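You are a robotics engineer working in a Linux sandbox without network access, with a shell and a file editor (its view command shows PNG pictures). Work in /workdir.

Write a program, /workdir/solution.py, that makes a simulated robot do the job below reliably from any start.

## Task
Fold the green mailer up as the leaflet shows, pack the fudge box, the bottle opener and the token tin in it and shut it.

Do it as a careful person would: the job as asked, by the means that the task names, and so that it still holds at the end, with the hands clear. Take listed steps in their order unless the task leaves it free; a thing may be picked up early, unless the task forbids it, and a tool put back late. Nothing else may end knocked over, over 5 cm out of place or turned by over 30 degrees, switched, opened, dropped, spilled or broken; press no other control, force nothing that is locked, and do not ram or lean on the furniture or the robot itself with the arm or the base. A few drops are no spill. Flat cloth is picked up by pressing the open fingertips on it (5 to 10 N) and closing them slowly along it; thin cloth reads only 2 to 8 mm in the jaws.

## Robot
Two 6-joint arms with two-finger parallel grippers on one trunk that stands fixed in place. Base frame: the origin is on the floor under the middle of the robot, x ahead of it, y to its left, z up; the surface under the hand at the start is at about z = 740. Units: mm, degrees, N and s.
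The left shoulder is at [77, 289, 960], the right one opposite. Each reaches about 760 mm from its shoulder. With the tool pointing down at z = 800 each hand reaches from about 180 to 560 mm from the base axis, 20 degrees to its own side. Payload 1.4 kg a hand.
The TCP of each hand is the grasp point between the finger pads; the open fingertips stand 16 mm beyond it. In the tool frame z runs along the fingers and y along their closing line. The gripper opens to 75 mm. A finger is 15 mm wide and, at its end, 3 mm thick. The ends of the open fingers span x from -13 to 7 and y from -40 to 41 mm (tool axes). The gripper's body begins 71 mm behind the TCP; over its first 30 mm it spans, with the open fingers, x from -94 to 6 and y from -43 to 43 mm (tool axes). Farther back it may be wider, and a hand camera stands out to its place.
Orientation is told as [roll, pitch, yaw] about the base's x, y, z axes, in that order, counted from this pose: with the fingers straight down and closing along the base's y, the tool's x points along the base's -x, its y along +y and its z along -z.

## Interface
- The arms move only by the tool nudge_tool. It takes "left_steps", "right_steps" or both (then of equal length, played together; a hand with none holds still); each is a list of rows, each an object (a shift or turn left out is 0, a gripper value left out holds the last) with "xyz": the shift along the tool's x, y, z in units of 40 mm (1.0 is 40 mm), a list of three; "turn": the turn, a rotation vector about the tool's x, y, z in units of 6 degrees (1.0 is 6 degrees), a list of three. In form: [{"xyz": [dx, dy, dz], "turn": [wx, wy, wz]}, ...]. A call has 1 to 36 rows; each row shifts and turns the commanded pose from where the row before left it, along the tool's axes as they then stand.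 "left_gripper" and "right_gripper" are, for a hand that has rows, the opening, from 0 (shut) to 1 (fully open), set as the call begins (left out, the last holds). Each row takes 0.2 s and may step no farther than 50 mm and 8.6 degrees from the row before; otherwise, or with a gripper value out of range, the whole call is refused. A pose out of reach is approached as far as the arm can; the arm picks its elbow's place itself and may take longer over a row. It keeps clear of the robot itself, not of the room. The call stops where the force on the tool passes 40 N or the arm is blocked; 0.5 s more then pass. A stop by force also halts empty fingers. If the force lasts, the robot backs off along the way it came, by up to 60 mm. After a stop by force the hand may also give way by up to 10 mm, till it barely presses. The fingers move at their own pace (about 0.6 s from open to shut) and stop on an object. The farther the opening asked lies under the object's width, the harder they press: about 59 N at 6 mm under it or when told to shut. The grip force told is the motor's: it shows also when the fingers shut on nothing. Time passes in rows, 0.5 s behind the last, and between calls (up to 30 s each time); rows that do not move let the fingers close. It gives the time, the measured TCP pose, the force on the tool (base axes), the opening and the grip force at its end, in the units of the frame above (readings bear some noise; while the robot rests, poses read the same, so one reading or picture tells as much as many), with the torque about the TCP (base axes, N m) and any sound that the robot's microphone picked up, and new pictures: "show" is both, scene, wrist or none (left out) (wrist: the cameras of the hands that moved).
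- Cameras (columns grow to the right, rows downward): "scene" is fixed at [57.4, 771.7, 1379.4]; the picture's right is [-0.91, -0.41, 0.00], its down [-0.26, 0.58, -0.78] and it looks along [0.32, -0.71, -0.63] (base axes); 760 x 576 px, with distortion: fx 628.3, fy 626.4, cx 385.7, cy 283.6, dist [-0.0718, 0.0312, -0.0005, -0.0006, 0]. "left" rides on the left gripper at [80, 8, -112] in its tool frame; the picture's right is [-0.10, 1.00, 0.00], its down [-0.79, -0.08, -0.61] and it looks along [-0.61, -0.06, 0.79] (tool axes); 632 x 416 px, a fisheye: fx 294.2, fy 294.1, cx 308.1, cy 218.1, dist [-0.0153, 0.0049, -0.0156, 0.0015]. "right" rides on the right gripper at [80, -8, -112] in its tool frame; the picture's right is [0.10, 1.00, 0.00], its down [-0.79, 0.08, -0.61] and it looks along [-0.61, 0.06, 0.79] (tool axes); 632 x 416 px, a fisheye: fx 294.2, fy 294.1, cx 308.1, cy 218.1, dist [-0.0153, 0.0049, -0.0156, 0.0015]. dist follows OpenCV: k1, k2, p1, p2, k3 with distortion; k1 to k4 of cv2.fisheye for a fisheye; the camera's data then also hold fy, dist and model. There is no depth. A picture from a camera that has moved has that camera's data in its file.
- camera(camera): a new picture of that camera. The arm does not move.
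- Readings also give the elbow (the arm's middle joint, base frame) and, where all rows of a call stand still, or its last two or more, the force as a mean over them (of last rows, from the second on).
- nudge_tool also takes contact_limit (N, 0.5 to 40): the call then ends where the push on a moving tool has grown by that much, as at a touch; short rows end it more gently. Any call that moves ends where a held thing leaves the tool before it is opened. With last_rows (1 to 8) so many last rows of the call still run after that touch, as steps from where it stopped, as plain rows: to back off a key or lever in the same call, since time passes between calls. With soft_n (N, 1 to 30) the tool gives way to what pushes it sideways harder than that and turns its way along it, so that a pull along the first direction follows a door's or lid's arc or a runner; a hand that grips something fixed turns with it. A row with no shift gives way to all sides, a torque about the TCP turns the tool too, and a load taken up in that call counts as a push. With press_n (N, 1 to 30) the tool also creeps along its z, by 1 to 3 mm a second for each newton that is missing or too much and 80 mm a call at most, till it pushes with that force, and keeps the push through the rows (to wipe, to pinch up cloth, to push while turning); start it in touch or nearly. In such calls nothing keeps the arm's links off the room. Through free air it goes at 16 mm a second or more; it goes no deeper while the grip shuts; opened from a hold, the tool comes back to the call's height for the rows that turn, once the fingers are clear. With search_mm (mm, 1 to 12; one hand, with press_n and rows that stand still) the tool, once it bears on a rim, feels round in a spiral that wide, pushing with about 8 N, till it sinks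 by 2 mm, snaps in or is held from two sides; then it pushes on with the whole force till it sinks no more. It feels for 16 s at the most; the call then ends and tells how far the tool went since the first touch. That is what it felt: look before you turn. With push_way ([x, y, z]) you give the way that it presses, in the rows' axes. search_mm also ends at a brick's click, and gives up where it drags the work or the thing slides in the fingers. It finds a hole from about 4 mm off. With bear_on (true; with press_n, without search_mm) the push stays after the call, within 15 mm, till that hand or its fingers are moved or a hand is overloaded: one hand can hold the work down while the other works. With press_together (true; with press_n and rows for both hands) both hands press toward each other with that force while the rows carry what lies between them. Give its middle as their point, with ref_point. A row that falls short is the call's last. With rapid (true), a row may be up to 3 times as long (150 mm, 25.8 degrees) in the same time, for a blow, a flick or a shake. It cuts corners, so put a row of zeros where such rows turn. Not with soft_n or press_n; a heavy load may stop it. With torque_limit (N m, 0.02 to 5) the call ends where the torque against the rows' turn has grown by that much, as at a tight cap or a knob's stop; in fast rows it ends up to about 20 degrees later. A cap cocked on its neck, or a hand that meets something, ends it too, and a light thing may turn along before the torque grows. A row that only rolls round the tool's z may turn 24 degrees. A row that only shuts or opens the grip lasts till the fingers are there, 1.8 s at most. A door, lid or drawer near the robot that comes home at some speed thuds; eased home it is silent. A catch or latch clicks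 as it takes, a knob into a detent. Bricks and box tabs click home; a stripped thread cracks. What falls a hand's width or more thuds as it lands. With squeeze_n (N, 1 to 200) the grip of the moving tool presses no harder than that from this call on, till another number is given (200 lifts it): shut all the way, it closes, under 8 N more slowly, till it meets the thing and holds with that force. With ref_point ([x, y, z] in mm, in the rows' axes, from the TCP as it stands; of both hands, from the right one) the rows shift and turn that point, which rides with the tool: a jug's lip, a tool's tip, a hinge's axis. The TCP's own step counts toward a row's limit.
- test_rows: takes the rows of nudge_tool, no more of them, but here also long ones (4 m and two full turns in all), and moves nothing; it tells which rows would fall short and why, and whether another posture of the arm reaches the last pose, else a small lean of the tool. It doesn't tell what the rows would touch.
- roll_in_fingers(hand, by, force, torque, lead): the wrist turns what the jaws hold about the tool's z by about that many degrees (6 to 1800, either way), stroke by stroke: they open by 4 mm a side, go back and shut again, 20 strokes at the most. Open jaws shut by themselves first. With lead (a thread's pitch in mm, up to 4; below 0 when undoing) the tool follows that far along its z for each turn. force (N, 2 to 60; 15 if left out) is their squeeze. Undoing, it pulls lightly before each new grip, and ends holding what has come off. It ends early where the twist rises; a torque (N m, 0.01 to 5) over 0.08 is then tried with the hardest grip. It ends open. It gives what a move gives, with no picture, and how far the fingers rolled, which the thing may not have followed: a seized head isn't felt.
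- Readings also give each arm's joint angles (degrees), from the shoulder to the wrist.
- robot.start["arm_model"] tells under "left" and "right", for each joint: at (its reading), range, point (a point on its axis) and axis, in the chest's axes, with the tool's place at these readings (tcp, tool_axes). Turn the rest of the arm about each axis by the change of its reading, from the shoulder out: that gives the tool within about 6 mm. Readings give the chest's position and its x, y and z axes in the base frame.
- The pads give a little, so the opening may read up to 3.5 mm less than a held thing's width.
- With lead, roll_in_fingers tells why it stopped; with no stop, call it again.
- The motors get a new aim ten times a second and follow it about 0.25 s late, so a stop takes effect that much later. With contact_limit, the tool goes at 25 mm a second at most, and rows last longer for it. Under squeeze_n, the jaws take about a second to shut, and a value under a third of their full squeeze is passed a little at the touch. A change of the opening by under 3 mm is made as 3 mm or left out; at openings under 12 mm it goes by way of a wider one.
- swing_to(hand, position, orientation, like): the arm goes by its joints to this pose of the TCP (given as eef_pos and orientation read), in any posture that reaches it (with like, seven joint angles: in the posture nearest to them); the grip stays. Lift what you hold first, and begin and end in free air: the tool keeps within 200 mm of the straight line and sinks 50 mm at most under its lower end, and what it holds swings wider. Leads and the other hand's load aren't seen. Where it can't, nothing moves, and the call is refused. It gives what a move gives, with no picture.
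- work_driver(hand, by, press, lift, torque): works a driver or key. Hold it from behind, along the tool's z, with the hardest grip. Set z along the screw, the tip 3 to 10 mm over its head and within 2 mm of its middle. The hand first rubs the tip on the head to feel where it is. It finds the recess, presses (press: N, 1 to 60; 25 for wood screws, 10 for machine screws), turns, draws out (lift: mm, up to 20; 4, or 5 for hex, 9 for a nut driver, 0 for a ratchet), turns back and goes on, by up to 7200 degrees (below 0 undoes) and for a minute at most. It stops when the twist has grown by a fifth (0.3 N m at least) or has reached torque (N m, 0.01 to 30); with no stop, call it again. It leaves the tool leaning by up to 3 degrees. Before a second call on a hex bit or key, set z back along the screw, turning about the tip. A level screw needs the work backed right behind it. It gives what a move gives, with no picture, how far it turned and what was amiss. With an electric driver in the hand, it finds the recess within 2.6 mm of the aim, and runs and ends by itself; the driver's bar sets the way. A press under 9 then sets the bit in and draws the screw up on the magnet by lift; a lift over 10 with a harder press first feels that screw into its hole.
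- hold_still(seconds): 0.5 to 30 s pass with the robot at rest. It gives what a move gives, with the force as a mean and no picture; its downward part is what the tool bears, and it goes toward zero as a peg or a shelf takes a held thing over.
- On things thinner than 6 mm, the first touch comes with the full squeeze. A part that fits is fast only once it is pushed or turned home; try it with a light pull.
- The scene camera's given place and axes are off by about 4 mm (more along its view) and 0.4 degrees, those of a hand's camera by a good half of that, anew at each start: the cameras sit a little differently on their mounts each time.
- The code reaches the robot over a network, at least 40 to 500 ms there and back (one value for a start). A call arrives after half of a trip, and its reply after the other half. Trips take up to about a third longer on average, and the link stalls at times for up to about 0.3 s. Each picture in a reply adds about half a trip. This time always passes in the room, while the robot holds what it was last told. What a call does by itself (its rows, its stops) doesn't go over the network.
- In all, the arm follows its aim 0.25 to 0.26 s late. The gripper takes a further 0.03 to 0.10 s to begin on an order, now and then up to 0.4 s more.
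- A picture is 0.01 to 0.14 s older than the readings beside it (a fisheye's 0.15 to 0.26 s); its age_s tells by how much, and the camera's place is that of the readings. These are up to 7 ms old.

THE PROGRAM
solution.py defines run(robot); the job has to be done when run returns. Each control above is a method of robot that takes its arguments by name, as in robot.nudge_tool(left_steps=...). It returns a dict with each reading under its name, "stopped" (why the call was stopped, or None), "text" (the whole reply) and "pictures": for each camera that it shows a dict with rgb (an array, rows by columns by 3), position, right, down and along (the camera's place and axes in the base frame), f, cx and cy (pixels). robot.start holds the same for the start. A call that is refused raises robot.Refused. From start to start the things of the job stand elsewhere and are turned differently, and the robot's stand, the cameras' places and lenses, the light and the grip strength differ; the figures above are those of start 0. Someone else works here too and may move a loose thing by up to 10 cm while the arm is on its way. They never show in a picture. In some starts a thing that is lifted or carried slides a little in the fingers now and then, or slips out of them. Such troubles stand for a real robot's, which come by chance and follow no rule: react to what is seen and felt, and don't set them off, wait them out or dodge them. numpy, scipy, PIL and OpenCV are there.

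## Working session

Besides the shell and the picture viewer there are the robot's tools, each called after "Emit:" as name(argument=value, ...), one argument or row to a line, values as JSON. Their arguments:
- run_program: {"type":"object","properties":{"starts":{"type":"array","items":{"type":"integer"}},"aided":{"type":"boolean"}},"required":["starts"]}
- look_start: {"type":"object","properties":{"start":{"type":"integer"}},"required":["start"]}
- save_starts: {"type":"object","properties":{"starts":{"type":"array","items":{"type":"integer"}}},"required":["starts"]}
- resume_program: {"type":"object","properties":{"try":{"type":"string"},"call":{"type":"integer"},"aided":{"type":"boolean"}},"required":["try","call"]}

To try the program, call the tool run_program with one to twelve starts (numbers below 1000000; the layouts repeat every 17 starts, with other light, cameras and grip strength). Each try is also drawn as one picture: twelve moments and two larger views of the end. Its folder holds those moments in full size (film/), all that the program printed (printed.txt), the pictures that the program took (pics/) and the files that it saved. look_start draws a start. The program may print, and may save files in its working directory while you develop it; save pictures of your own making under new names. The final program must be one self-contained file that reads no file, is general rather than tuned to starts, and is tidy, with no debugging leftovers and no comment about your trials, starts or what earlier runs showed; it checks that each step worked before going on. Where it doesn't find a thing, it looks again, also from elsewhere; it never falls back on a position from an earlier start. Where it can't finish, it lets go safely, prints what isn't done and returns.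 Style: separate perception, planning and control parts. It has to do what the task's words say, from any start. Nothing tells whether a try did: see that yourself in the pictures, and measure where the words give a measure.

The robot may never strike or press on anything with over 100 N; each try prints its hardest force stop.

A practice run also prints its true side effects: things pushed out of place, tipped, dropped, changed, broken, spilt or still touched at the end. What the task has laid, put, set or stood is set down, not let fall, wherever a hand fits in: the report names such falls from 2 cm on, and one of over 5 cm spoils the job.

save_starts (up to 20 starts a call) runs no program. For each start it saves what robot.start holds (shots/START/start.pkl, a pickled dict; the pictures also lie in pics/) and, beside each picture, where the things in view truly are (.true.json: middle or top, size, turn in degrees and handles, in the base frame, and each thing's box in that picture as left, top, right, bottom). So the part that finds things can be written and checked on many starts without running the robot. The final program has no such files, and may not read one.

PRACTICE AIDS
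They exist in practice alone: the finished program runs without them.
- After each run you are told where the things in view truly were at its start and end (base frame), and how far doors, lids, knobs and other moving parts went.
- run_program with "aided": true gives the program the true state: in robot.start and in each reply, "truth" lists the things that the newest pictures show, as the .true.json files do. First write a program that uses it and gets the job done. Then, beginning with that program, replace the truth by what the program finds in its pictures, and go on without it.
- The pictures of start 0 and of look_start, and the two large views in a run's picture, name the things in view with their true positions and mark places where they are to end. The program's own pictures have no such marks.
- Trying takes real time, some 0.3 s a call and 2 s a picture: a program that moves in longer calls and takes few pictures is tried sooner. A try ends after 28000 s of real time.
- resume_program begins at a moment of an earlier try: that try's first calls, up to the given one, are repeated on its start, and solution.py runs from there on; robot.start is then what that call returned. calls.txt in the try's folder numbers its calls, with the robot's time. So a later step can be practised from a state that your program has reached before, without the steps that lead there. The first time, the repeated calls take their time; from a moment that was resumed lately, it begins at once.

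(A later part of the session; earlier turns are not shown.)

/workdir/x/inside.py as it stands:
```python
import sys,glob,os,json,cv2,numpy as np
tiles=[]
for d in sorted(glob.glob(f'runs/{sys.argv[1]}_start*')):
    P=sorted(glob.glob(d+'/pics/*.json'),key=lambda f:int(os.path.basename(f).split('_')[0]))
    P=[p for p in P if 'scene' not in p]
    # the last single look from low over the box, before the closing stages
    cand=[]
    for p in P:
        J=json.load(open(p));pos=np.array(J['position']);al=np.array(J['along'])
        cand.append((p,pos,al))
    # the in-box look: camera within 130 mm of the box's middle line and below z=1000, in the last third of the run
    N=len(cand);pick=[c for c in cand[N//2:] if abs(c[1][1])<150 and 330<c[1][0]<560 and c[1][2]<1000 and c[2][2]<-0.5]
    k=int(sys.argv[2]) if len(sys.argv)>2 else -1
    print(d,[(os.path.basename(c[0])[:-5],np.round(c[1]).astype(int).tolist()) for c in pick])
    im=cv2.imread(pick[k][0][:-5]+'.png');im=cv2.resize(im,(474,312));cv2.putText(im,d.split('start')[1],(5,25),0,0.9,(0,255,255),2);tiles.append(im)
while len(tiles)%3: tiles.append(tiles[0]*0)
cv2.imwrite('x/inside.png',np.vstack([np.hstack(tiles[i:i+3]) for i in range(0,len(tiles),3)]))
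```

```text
truly, at the start (base frame, mm): green mailer middle [362.0, 49.0, 741.0], turned 65.0 degrees; fudge box middle [244.0, 335.0, 748.0], turned -111.0 degrees; green mailer inside top [359.0, 50.0, 743.0], turned 65.0 degrees; bottle opener middle [499.0, -297.0, 748.0], turned -38.0 degrees; token tin middle [206.0, -227.0, 748.0], turned -25.0 degrees; green mailer right back ear middle [334.0, 196.0, 741.0], turned to 0.0 degrees (shut 90.0, open 0.0); green mailer right outer wall middle [418.0, 166.0, 741.0], turned to -0.0 degrees (shut 90.0, open 0.0); green mailer right wall top middle [433.0, 198.0, 741.0], turned to 0.0 degrees (shut 90.0, open 0.0); green mailer left front ear middle [391.0, -99.0, 741.0], turned to -0.0 degrees (shut 90.0, open 0.0); green mailer right inner wall middle [448.0, 229.0, 741.0], turned to 0.0 degrees (shut 90.0, open 0.0); green mailer back wall middle [281.0, 88.0, 741.0], turned to -0.0 degrees (shut 90.0, open 0.0); green mailer left inner wall middle [277.0, -131.0, 741.0], turned to 0.0 degrees (shut 90.0, open 0.0); green mailer right lid wing middle [247.0, 226.0, 741.0], turned to 0.0 degrees (shut 90.0, open 0.0); green mailer left wall top middle [292.0, -100.0, 741.0], turned to 0.0 degrees (shut 90.0, open 0.0); green mailer left outer wall middle [307.0, -69.0, 741.0], turned to -0.0 degrees (shut 90.0, open 0.0); green mailer right front ear middle [495.0, 120.0, 741.0], turned to -0.0 degrees (shut 90.0, open 0.0)
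truly, at the end (base frame, mm): green mailer left wall top middle [450.0, 101.0, 804.0], turned to 94.7 degrees (shut 90.0, open 0.0); green mailer right wall top middle [438.0, -89.0, 804.0], turned to 93.5 degrees (shut 90.0, open 0.0); green mailer left outer wall middle [450.0, 104.0, 773.0], turned to 89.6 degrees (shut 90.0, open 0.0); green mailer left lid wing middle [450.0, 93.0, 779.0], turned to 89.0 degrees (shut 90.0, open 0.0); green mailer left inner wall middle [450.0, 97.0, 773.0], turned to 84.7 degrees (shut 90.0, open 0.0); green mailer right outer wall middle [438.0, -92.0, 773.0], turned to 89.6 degrees (shut 90.0, open 0.0); green mailer right lid wing middle [439.0, -81.0, 779.0], turned to 89.0 degrees (shut 90.0, open 0.0); green mailer right inner wall middle [438.0, -85.0, 773.0], turned to 85.9 degrees (shut 90.0, open 0.0); green mailer lid middle [444.0, 6.0, 802.0], turned to 91.2 degrees (shut 90.0, open 0.0); green mailer front wall middle [385.0, 10.0, 773.0], turned to 89.3 degrees (shut 90.0, open 0.0); green mailer tuck flap middle [388.0, 10.0, 772.0], turned to 88.4 degrees (shut 90.0, open 0.0); green mailer back wall middle [502.0, 2.0, 773.0], turned to 91.1 degrees (shut 90.0, open 0.0); leaflet middle [751.0, 153.0, 873.0], turned -90.0 degrees
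truly, parts that move: green mailer right back ear turns from 90 (shut) to 0 (open) degrees: 0 at the start, -77.4 to 145.3 on the way, 89.5 at the end; green mailer right outer wall turns from 90 (shut) to 0 (open) degrees: -0 at the start, -0 to 90.9 on the way, 89.6 at the end; green mailer right wall top turns from 90 (shut) to 0 (open) degrees: 0 at the start, 0 to 98.5 on the way, 93.5 at the end; green mailer left front ear turns from 90 (shut) to 0 (open) degrees: -0 at the start, -44 to 147.1 on the way, 89.5 at the end; green mailer right inner wall turns from 90 (shut) to 0 (open) degrees: 0 at the start, 0 to 110.8 on the way, 85.9 at the end; green mailer back wall turns from 90 (shut) to 0 (open) degrees: -0 at the start, -0 to 161 on the way, 91.1 at the end; green mailer left inner wall turns from 90 (shut) to 0 (open) degrees: 0 at the start, 0 to 107.8 on the way, 84.7 at the end; green mailer right lid wing turns from 90 (shut) to 0 (open) degrees: 0 at the start, -24.2 to 96.7 on the way, 89 at the end
Backing off from the step to pack the fudge box: stopped in row 4 (left hand): the held thing left the tool; the commanded pose is now the measured one
The mailer is folded, packed and shut.
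```

```bash
cd /workdir && cmp solution.py solution_072.py && echo same && python3 x/inside.py 072; ls runs | tail -14; wc -l solution.py; grep -nE "open\(|np\.load|pickle|imread|imwrite|truth" solution.py | head
```

```text
same
runs/072_start256 [('470_left', [413, 125, 962]), ('500_right', [403, -47, 958]), ('530_right', [386, -128, 961])]
runs/072_start257 [('535_left', [411, 115, 965]), ('565_right', [414, -50, 964]), ('594_right', [402, -124, 960])]
runs/072_start258 [('487_left', [393, 119, 967]), ('540_right', [395, -54, 958]), ('570_right', [379, -133, 956])]
runs/072_start260 [('473_left', [405, 121, 960]), ('503_right', [401, -53, 960]), ('539_right', [379, -134, 965])]
runs/072_start261 [('451_left', [395, 119, 961]), ('478_right', [409, -52, 953]), ('507_right', [394, -127, 958])]
runs/072_start262 [('439_left', [394, 119, 967]), ('478_right', [403, -54, 961]), ('506_right', [386, -132, 961])]
runs/072_start264 [('488_left', [398, 122, 956]), ('516_right', [411, -76, 960]), ('543_right', [390, -137, 962])]
runs/072_start266 [('514_left', [397, 120, 962]), ('544_right', [408, -70, 963]), ('573_right', [385, -135, 963])]
runs/072_start267 [('532_left', [405, 112, 961]), ('561_right', [408, -52, 961]), ('588_right', [390, -136, 962])]
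runs/072_start286 [('450_left', [385, 112, 958]), ('480_right', [404, -82, 961]), ('509_right', [388, -146, 961])]
runs/072_start288 [('535_left', [407, 101, 961]), ('593_right', [433, -82, 952]), ('623_right', [416, -148, 962])]
runs/072_start289 [('491_left', [397, 120, 954]), ('519_right', [402, -64, 957]), ('563_right', [384, -125, 959])]
071_start271
071_start272
072_start256
072_start257
072_start258
072_start260
072_start261
072_start262
072_start264
072_start266
072_start267
072_start286
072_start288
072_start289
2046 solution.py
```

View /workdir/x/inside.png

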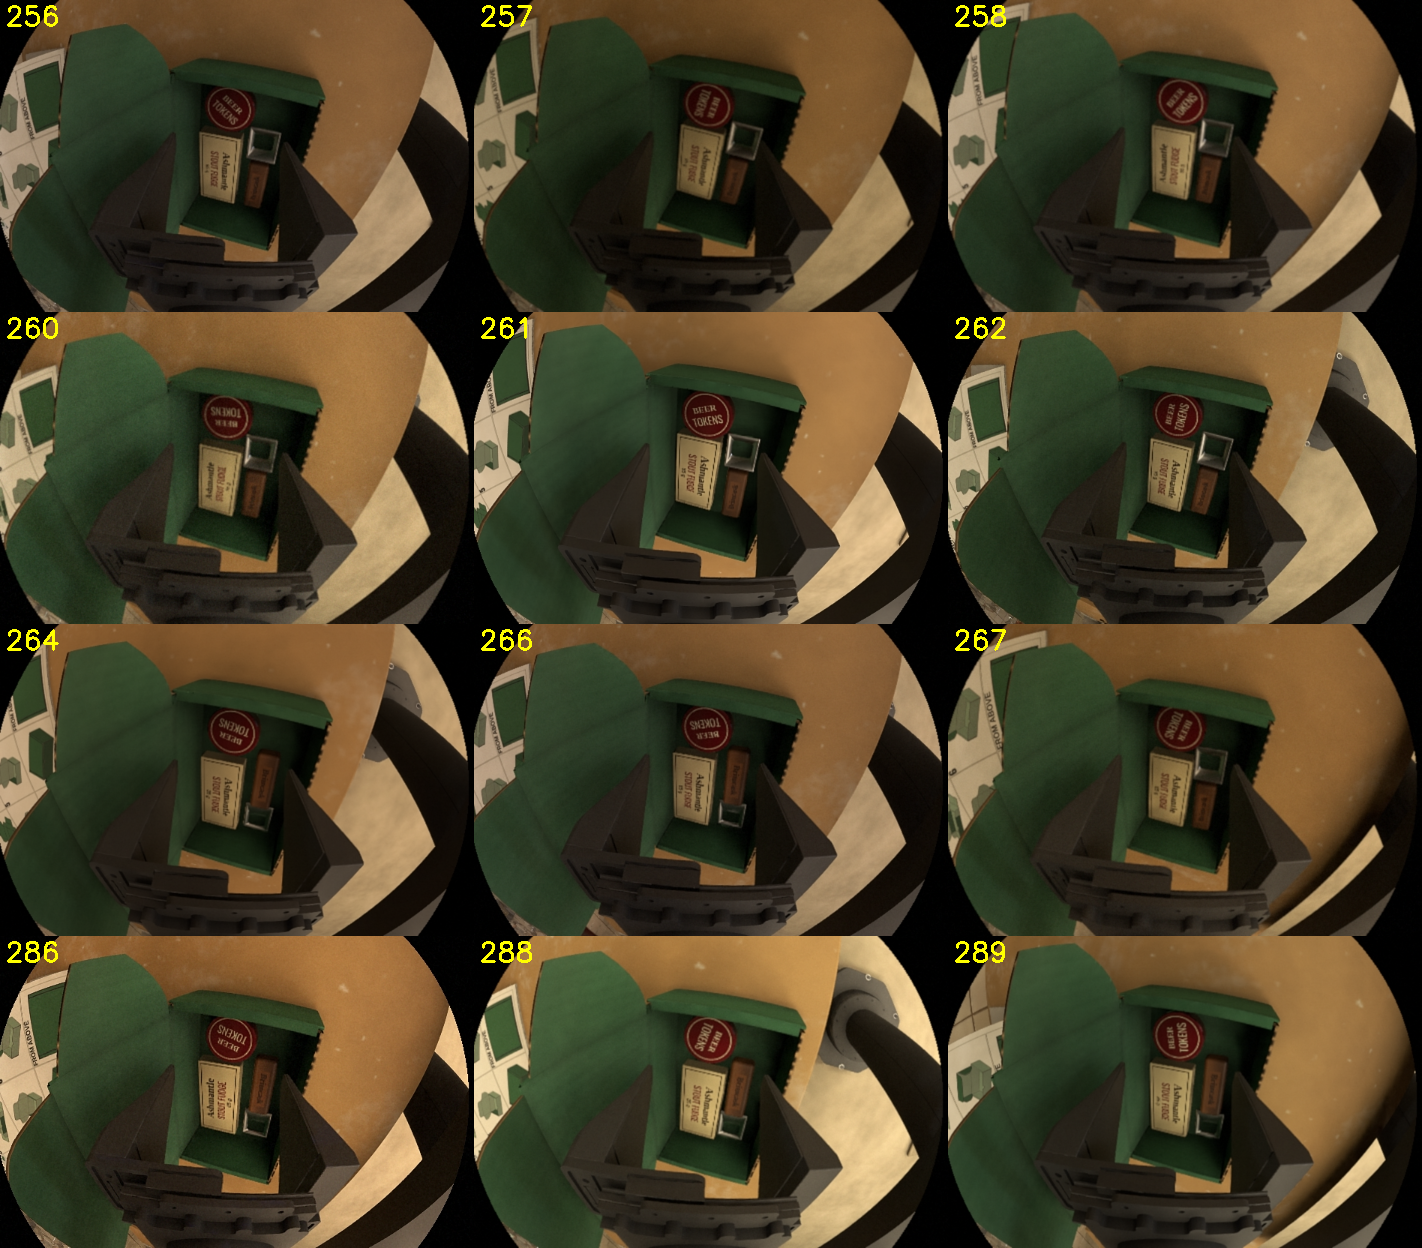

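```bash
cd /workdir && ls runs/072_start288 runs/072_start289; cat x/inside.py; for d in runs/072_*; do echo "== $d"; grep -iE "again|stop|slip|reach|block|not |fail|folded, packed" $d/printed.txt | cut -c1-170; done; grep -n "#" solution.py | grep -iE "start [0-9]|run [0-9]|trial|debug|earlier" | head
```

```text
runs/072_start288:
calls.txt
film
film.png
pics
printed.txt
solution.py

runs/072_start289:
calls.txt
film
film.png
pics
printed.txt
solution.py
import sys,glob,os,json,cv2,numpy as np
tiles=[]
for d in sorted(glob.glob(f'runs/{sys.argv[1]}_start*')):
    P=sorted(glob.glob(d+'/pics/*.json'),key=lambda f:int(os.path.basename(f).split('_')[0]))
    P=[p for p in P if 'scene' not in p]
    # the last single look from low over the box, before the closing stages
    cand=[]
    for p in P:
        J=json.load(open(p));pos=np.array(J['position']);al=np.array(J['along'])
        cand.append((p,pos,al))
    # the in-box look: camera within 130 mm of the box's middle line and below z=1000, in the last third of the run
    N=len(cand);pick=[c for c in cand[N//2:] if abs(c[1][1])<150 and 330<c[1][0]<560 and c[1][2]<1000 and c[2][2]<-0.5]
    k=int(sys.argv[2]) if len(sys.argv)>2 else -1
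    print(d,[(os.path.basename(c[0])[:-5],np.round(c[1]).astype(int).tolist()) for c in pick])
    im=cv2.imread(pick[k][0][:-5]+'.png');im=cv2.resize(im,(474,312));cv2.putText(im,d.split('start')[1],(5,25),0,0.9,(0,255,255),2);tiles.append(im)
while len(tiles)%3: tiles.append(tiles[0]*0)
cv2.imwrite('x/inside.png',np.vstack([np.hstack(tiles[i:i+3]) for i in range(0,len(tiles),3)]))
== runs/072_start256
Backing off from the step to fold the right ears: stopped in row 5 (left hand): the force on the tool passed its limit at 40 N (the readings are from after the stop); the
The mailer is folded, packed and shut.
== runs/072_start257
The mailer is folded, packed and shut.
== runs/072_start258
Backing off from the step to turn the blank: stopped in row 5 (left hand): the force on the tool passed its limit at 40 N (the readings are from after the stop); the comm
The mailer is folded, packed and shut.
== runs/072_start260
The mailer is folded, packed and shut.
== runs/072_start261
The mailer is folded, packed and shut.
== runs/072_start262
The mailer is folded, packed and shut.
== runs/072_start264
The mailer is folded, packed and shut.
== runs/072_start266
The mailer is folded, packed and shut.
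== runs/072_start267
Backing off from the step to fold the right ears: stopped in row 5 (left hand): the force on the tool passed its limit at 40 N (the readings are from after the stop); the
The mailer is folded, packed and shut.
== runs/072_start286
The mailer is folded, packed and shut.
== runs/072_start288
Backing off from the step to turn the blank: stopped in row 6 (left hand): the arm was blocked (hand on something outside); the commanded pose is now the measured one
Backing off from the step to raise the back wall: stopped in row 4 (left hand): the force on the tool passed its limit at 40 N (the readings are from after the stop); the
Backing off from the step to raise the back wall: stopped in row 4 (left hand): the force on the tool passed its limit at 40 N (the readings are from after the stop); the
Backing off from the step to fold the right ears: the right hand cannot reach [ 540. -118.  766.]
The mailer is folded, packed and shut.
== runs/072_start289
Backing off from the step to pack the fudge box: stopped in row 4 (left hand): the held thing left the tool; the commanded pose is now the measured one
The mailer is folded, packed and shut.
```

View /workdir/runs/072_start288/film.png

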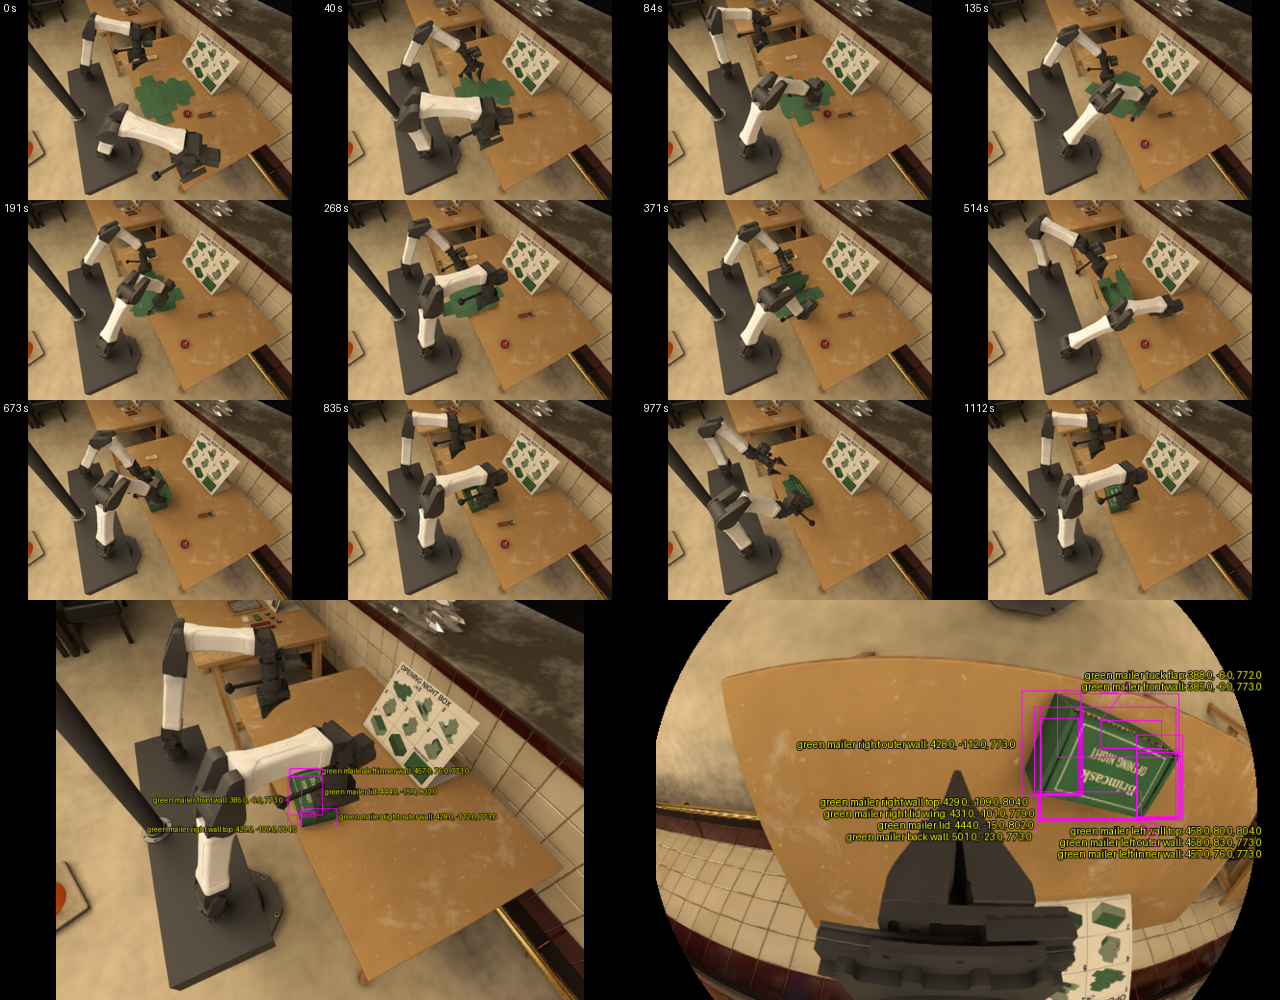

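View /workdir/runs/072_start289/film.png

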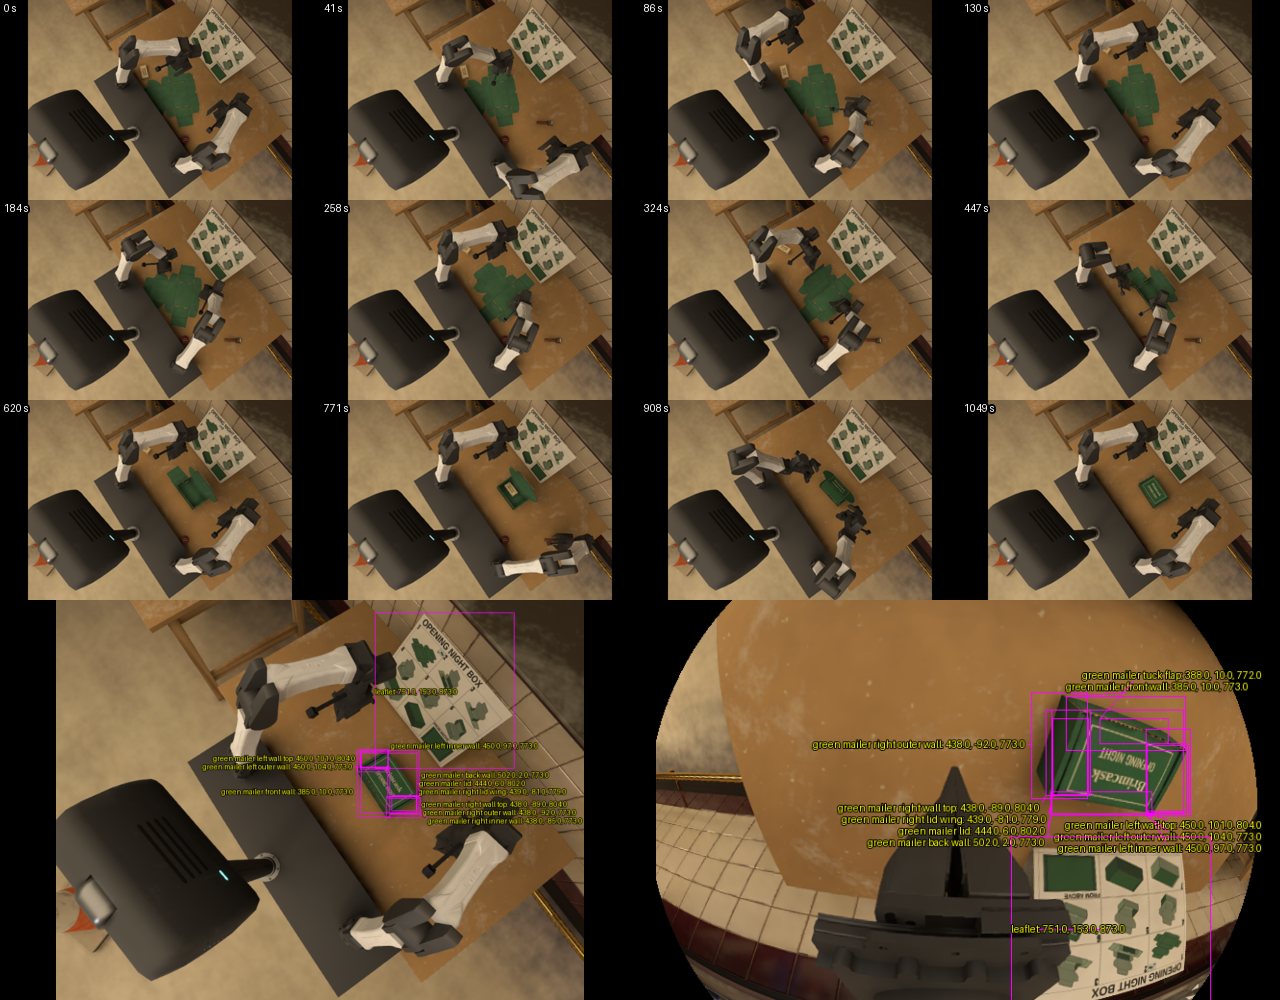

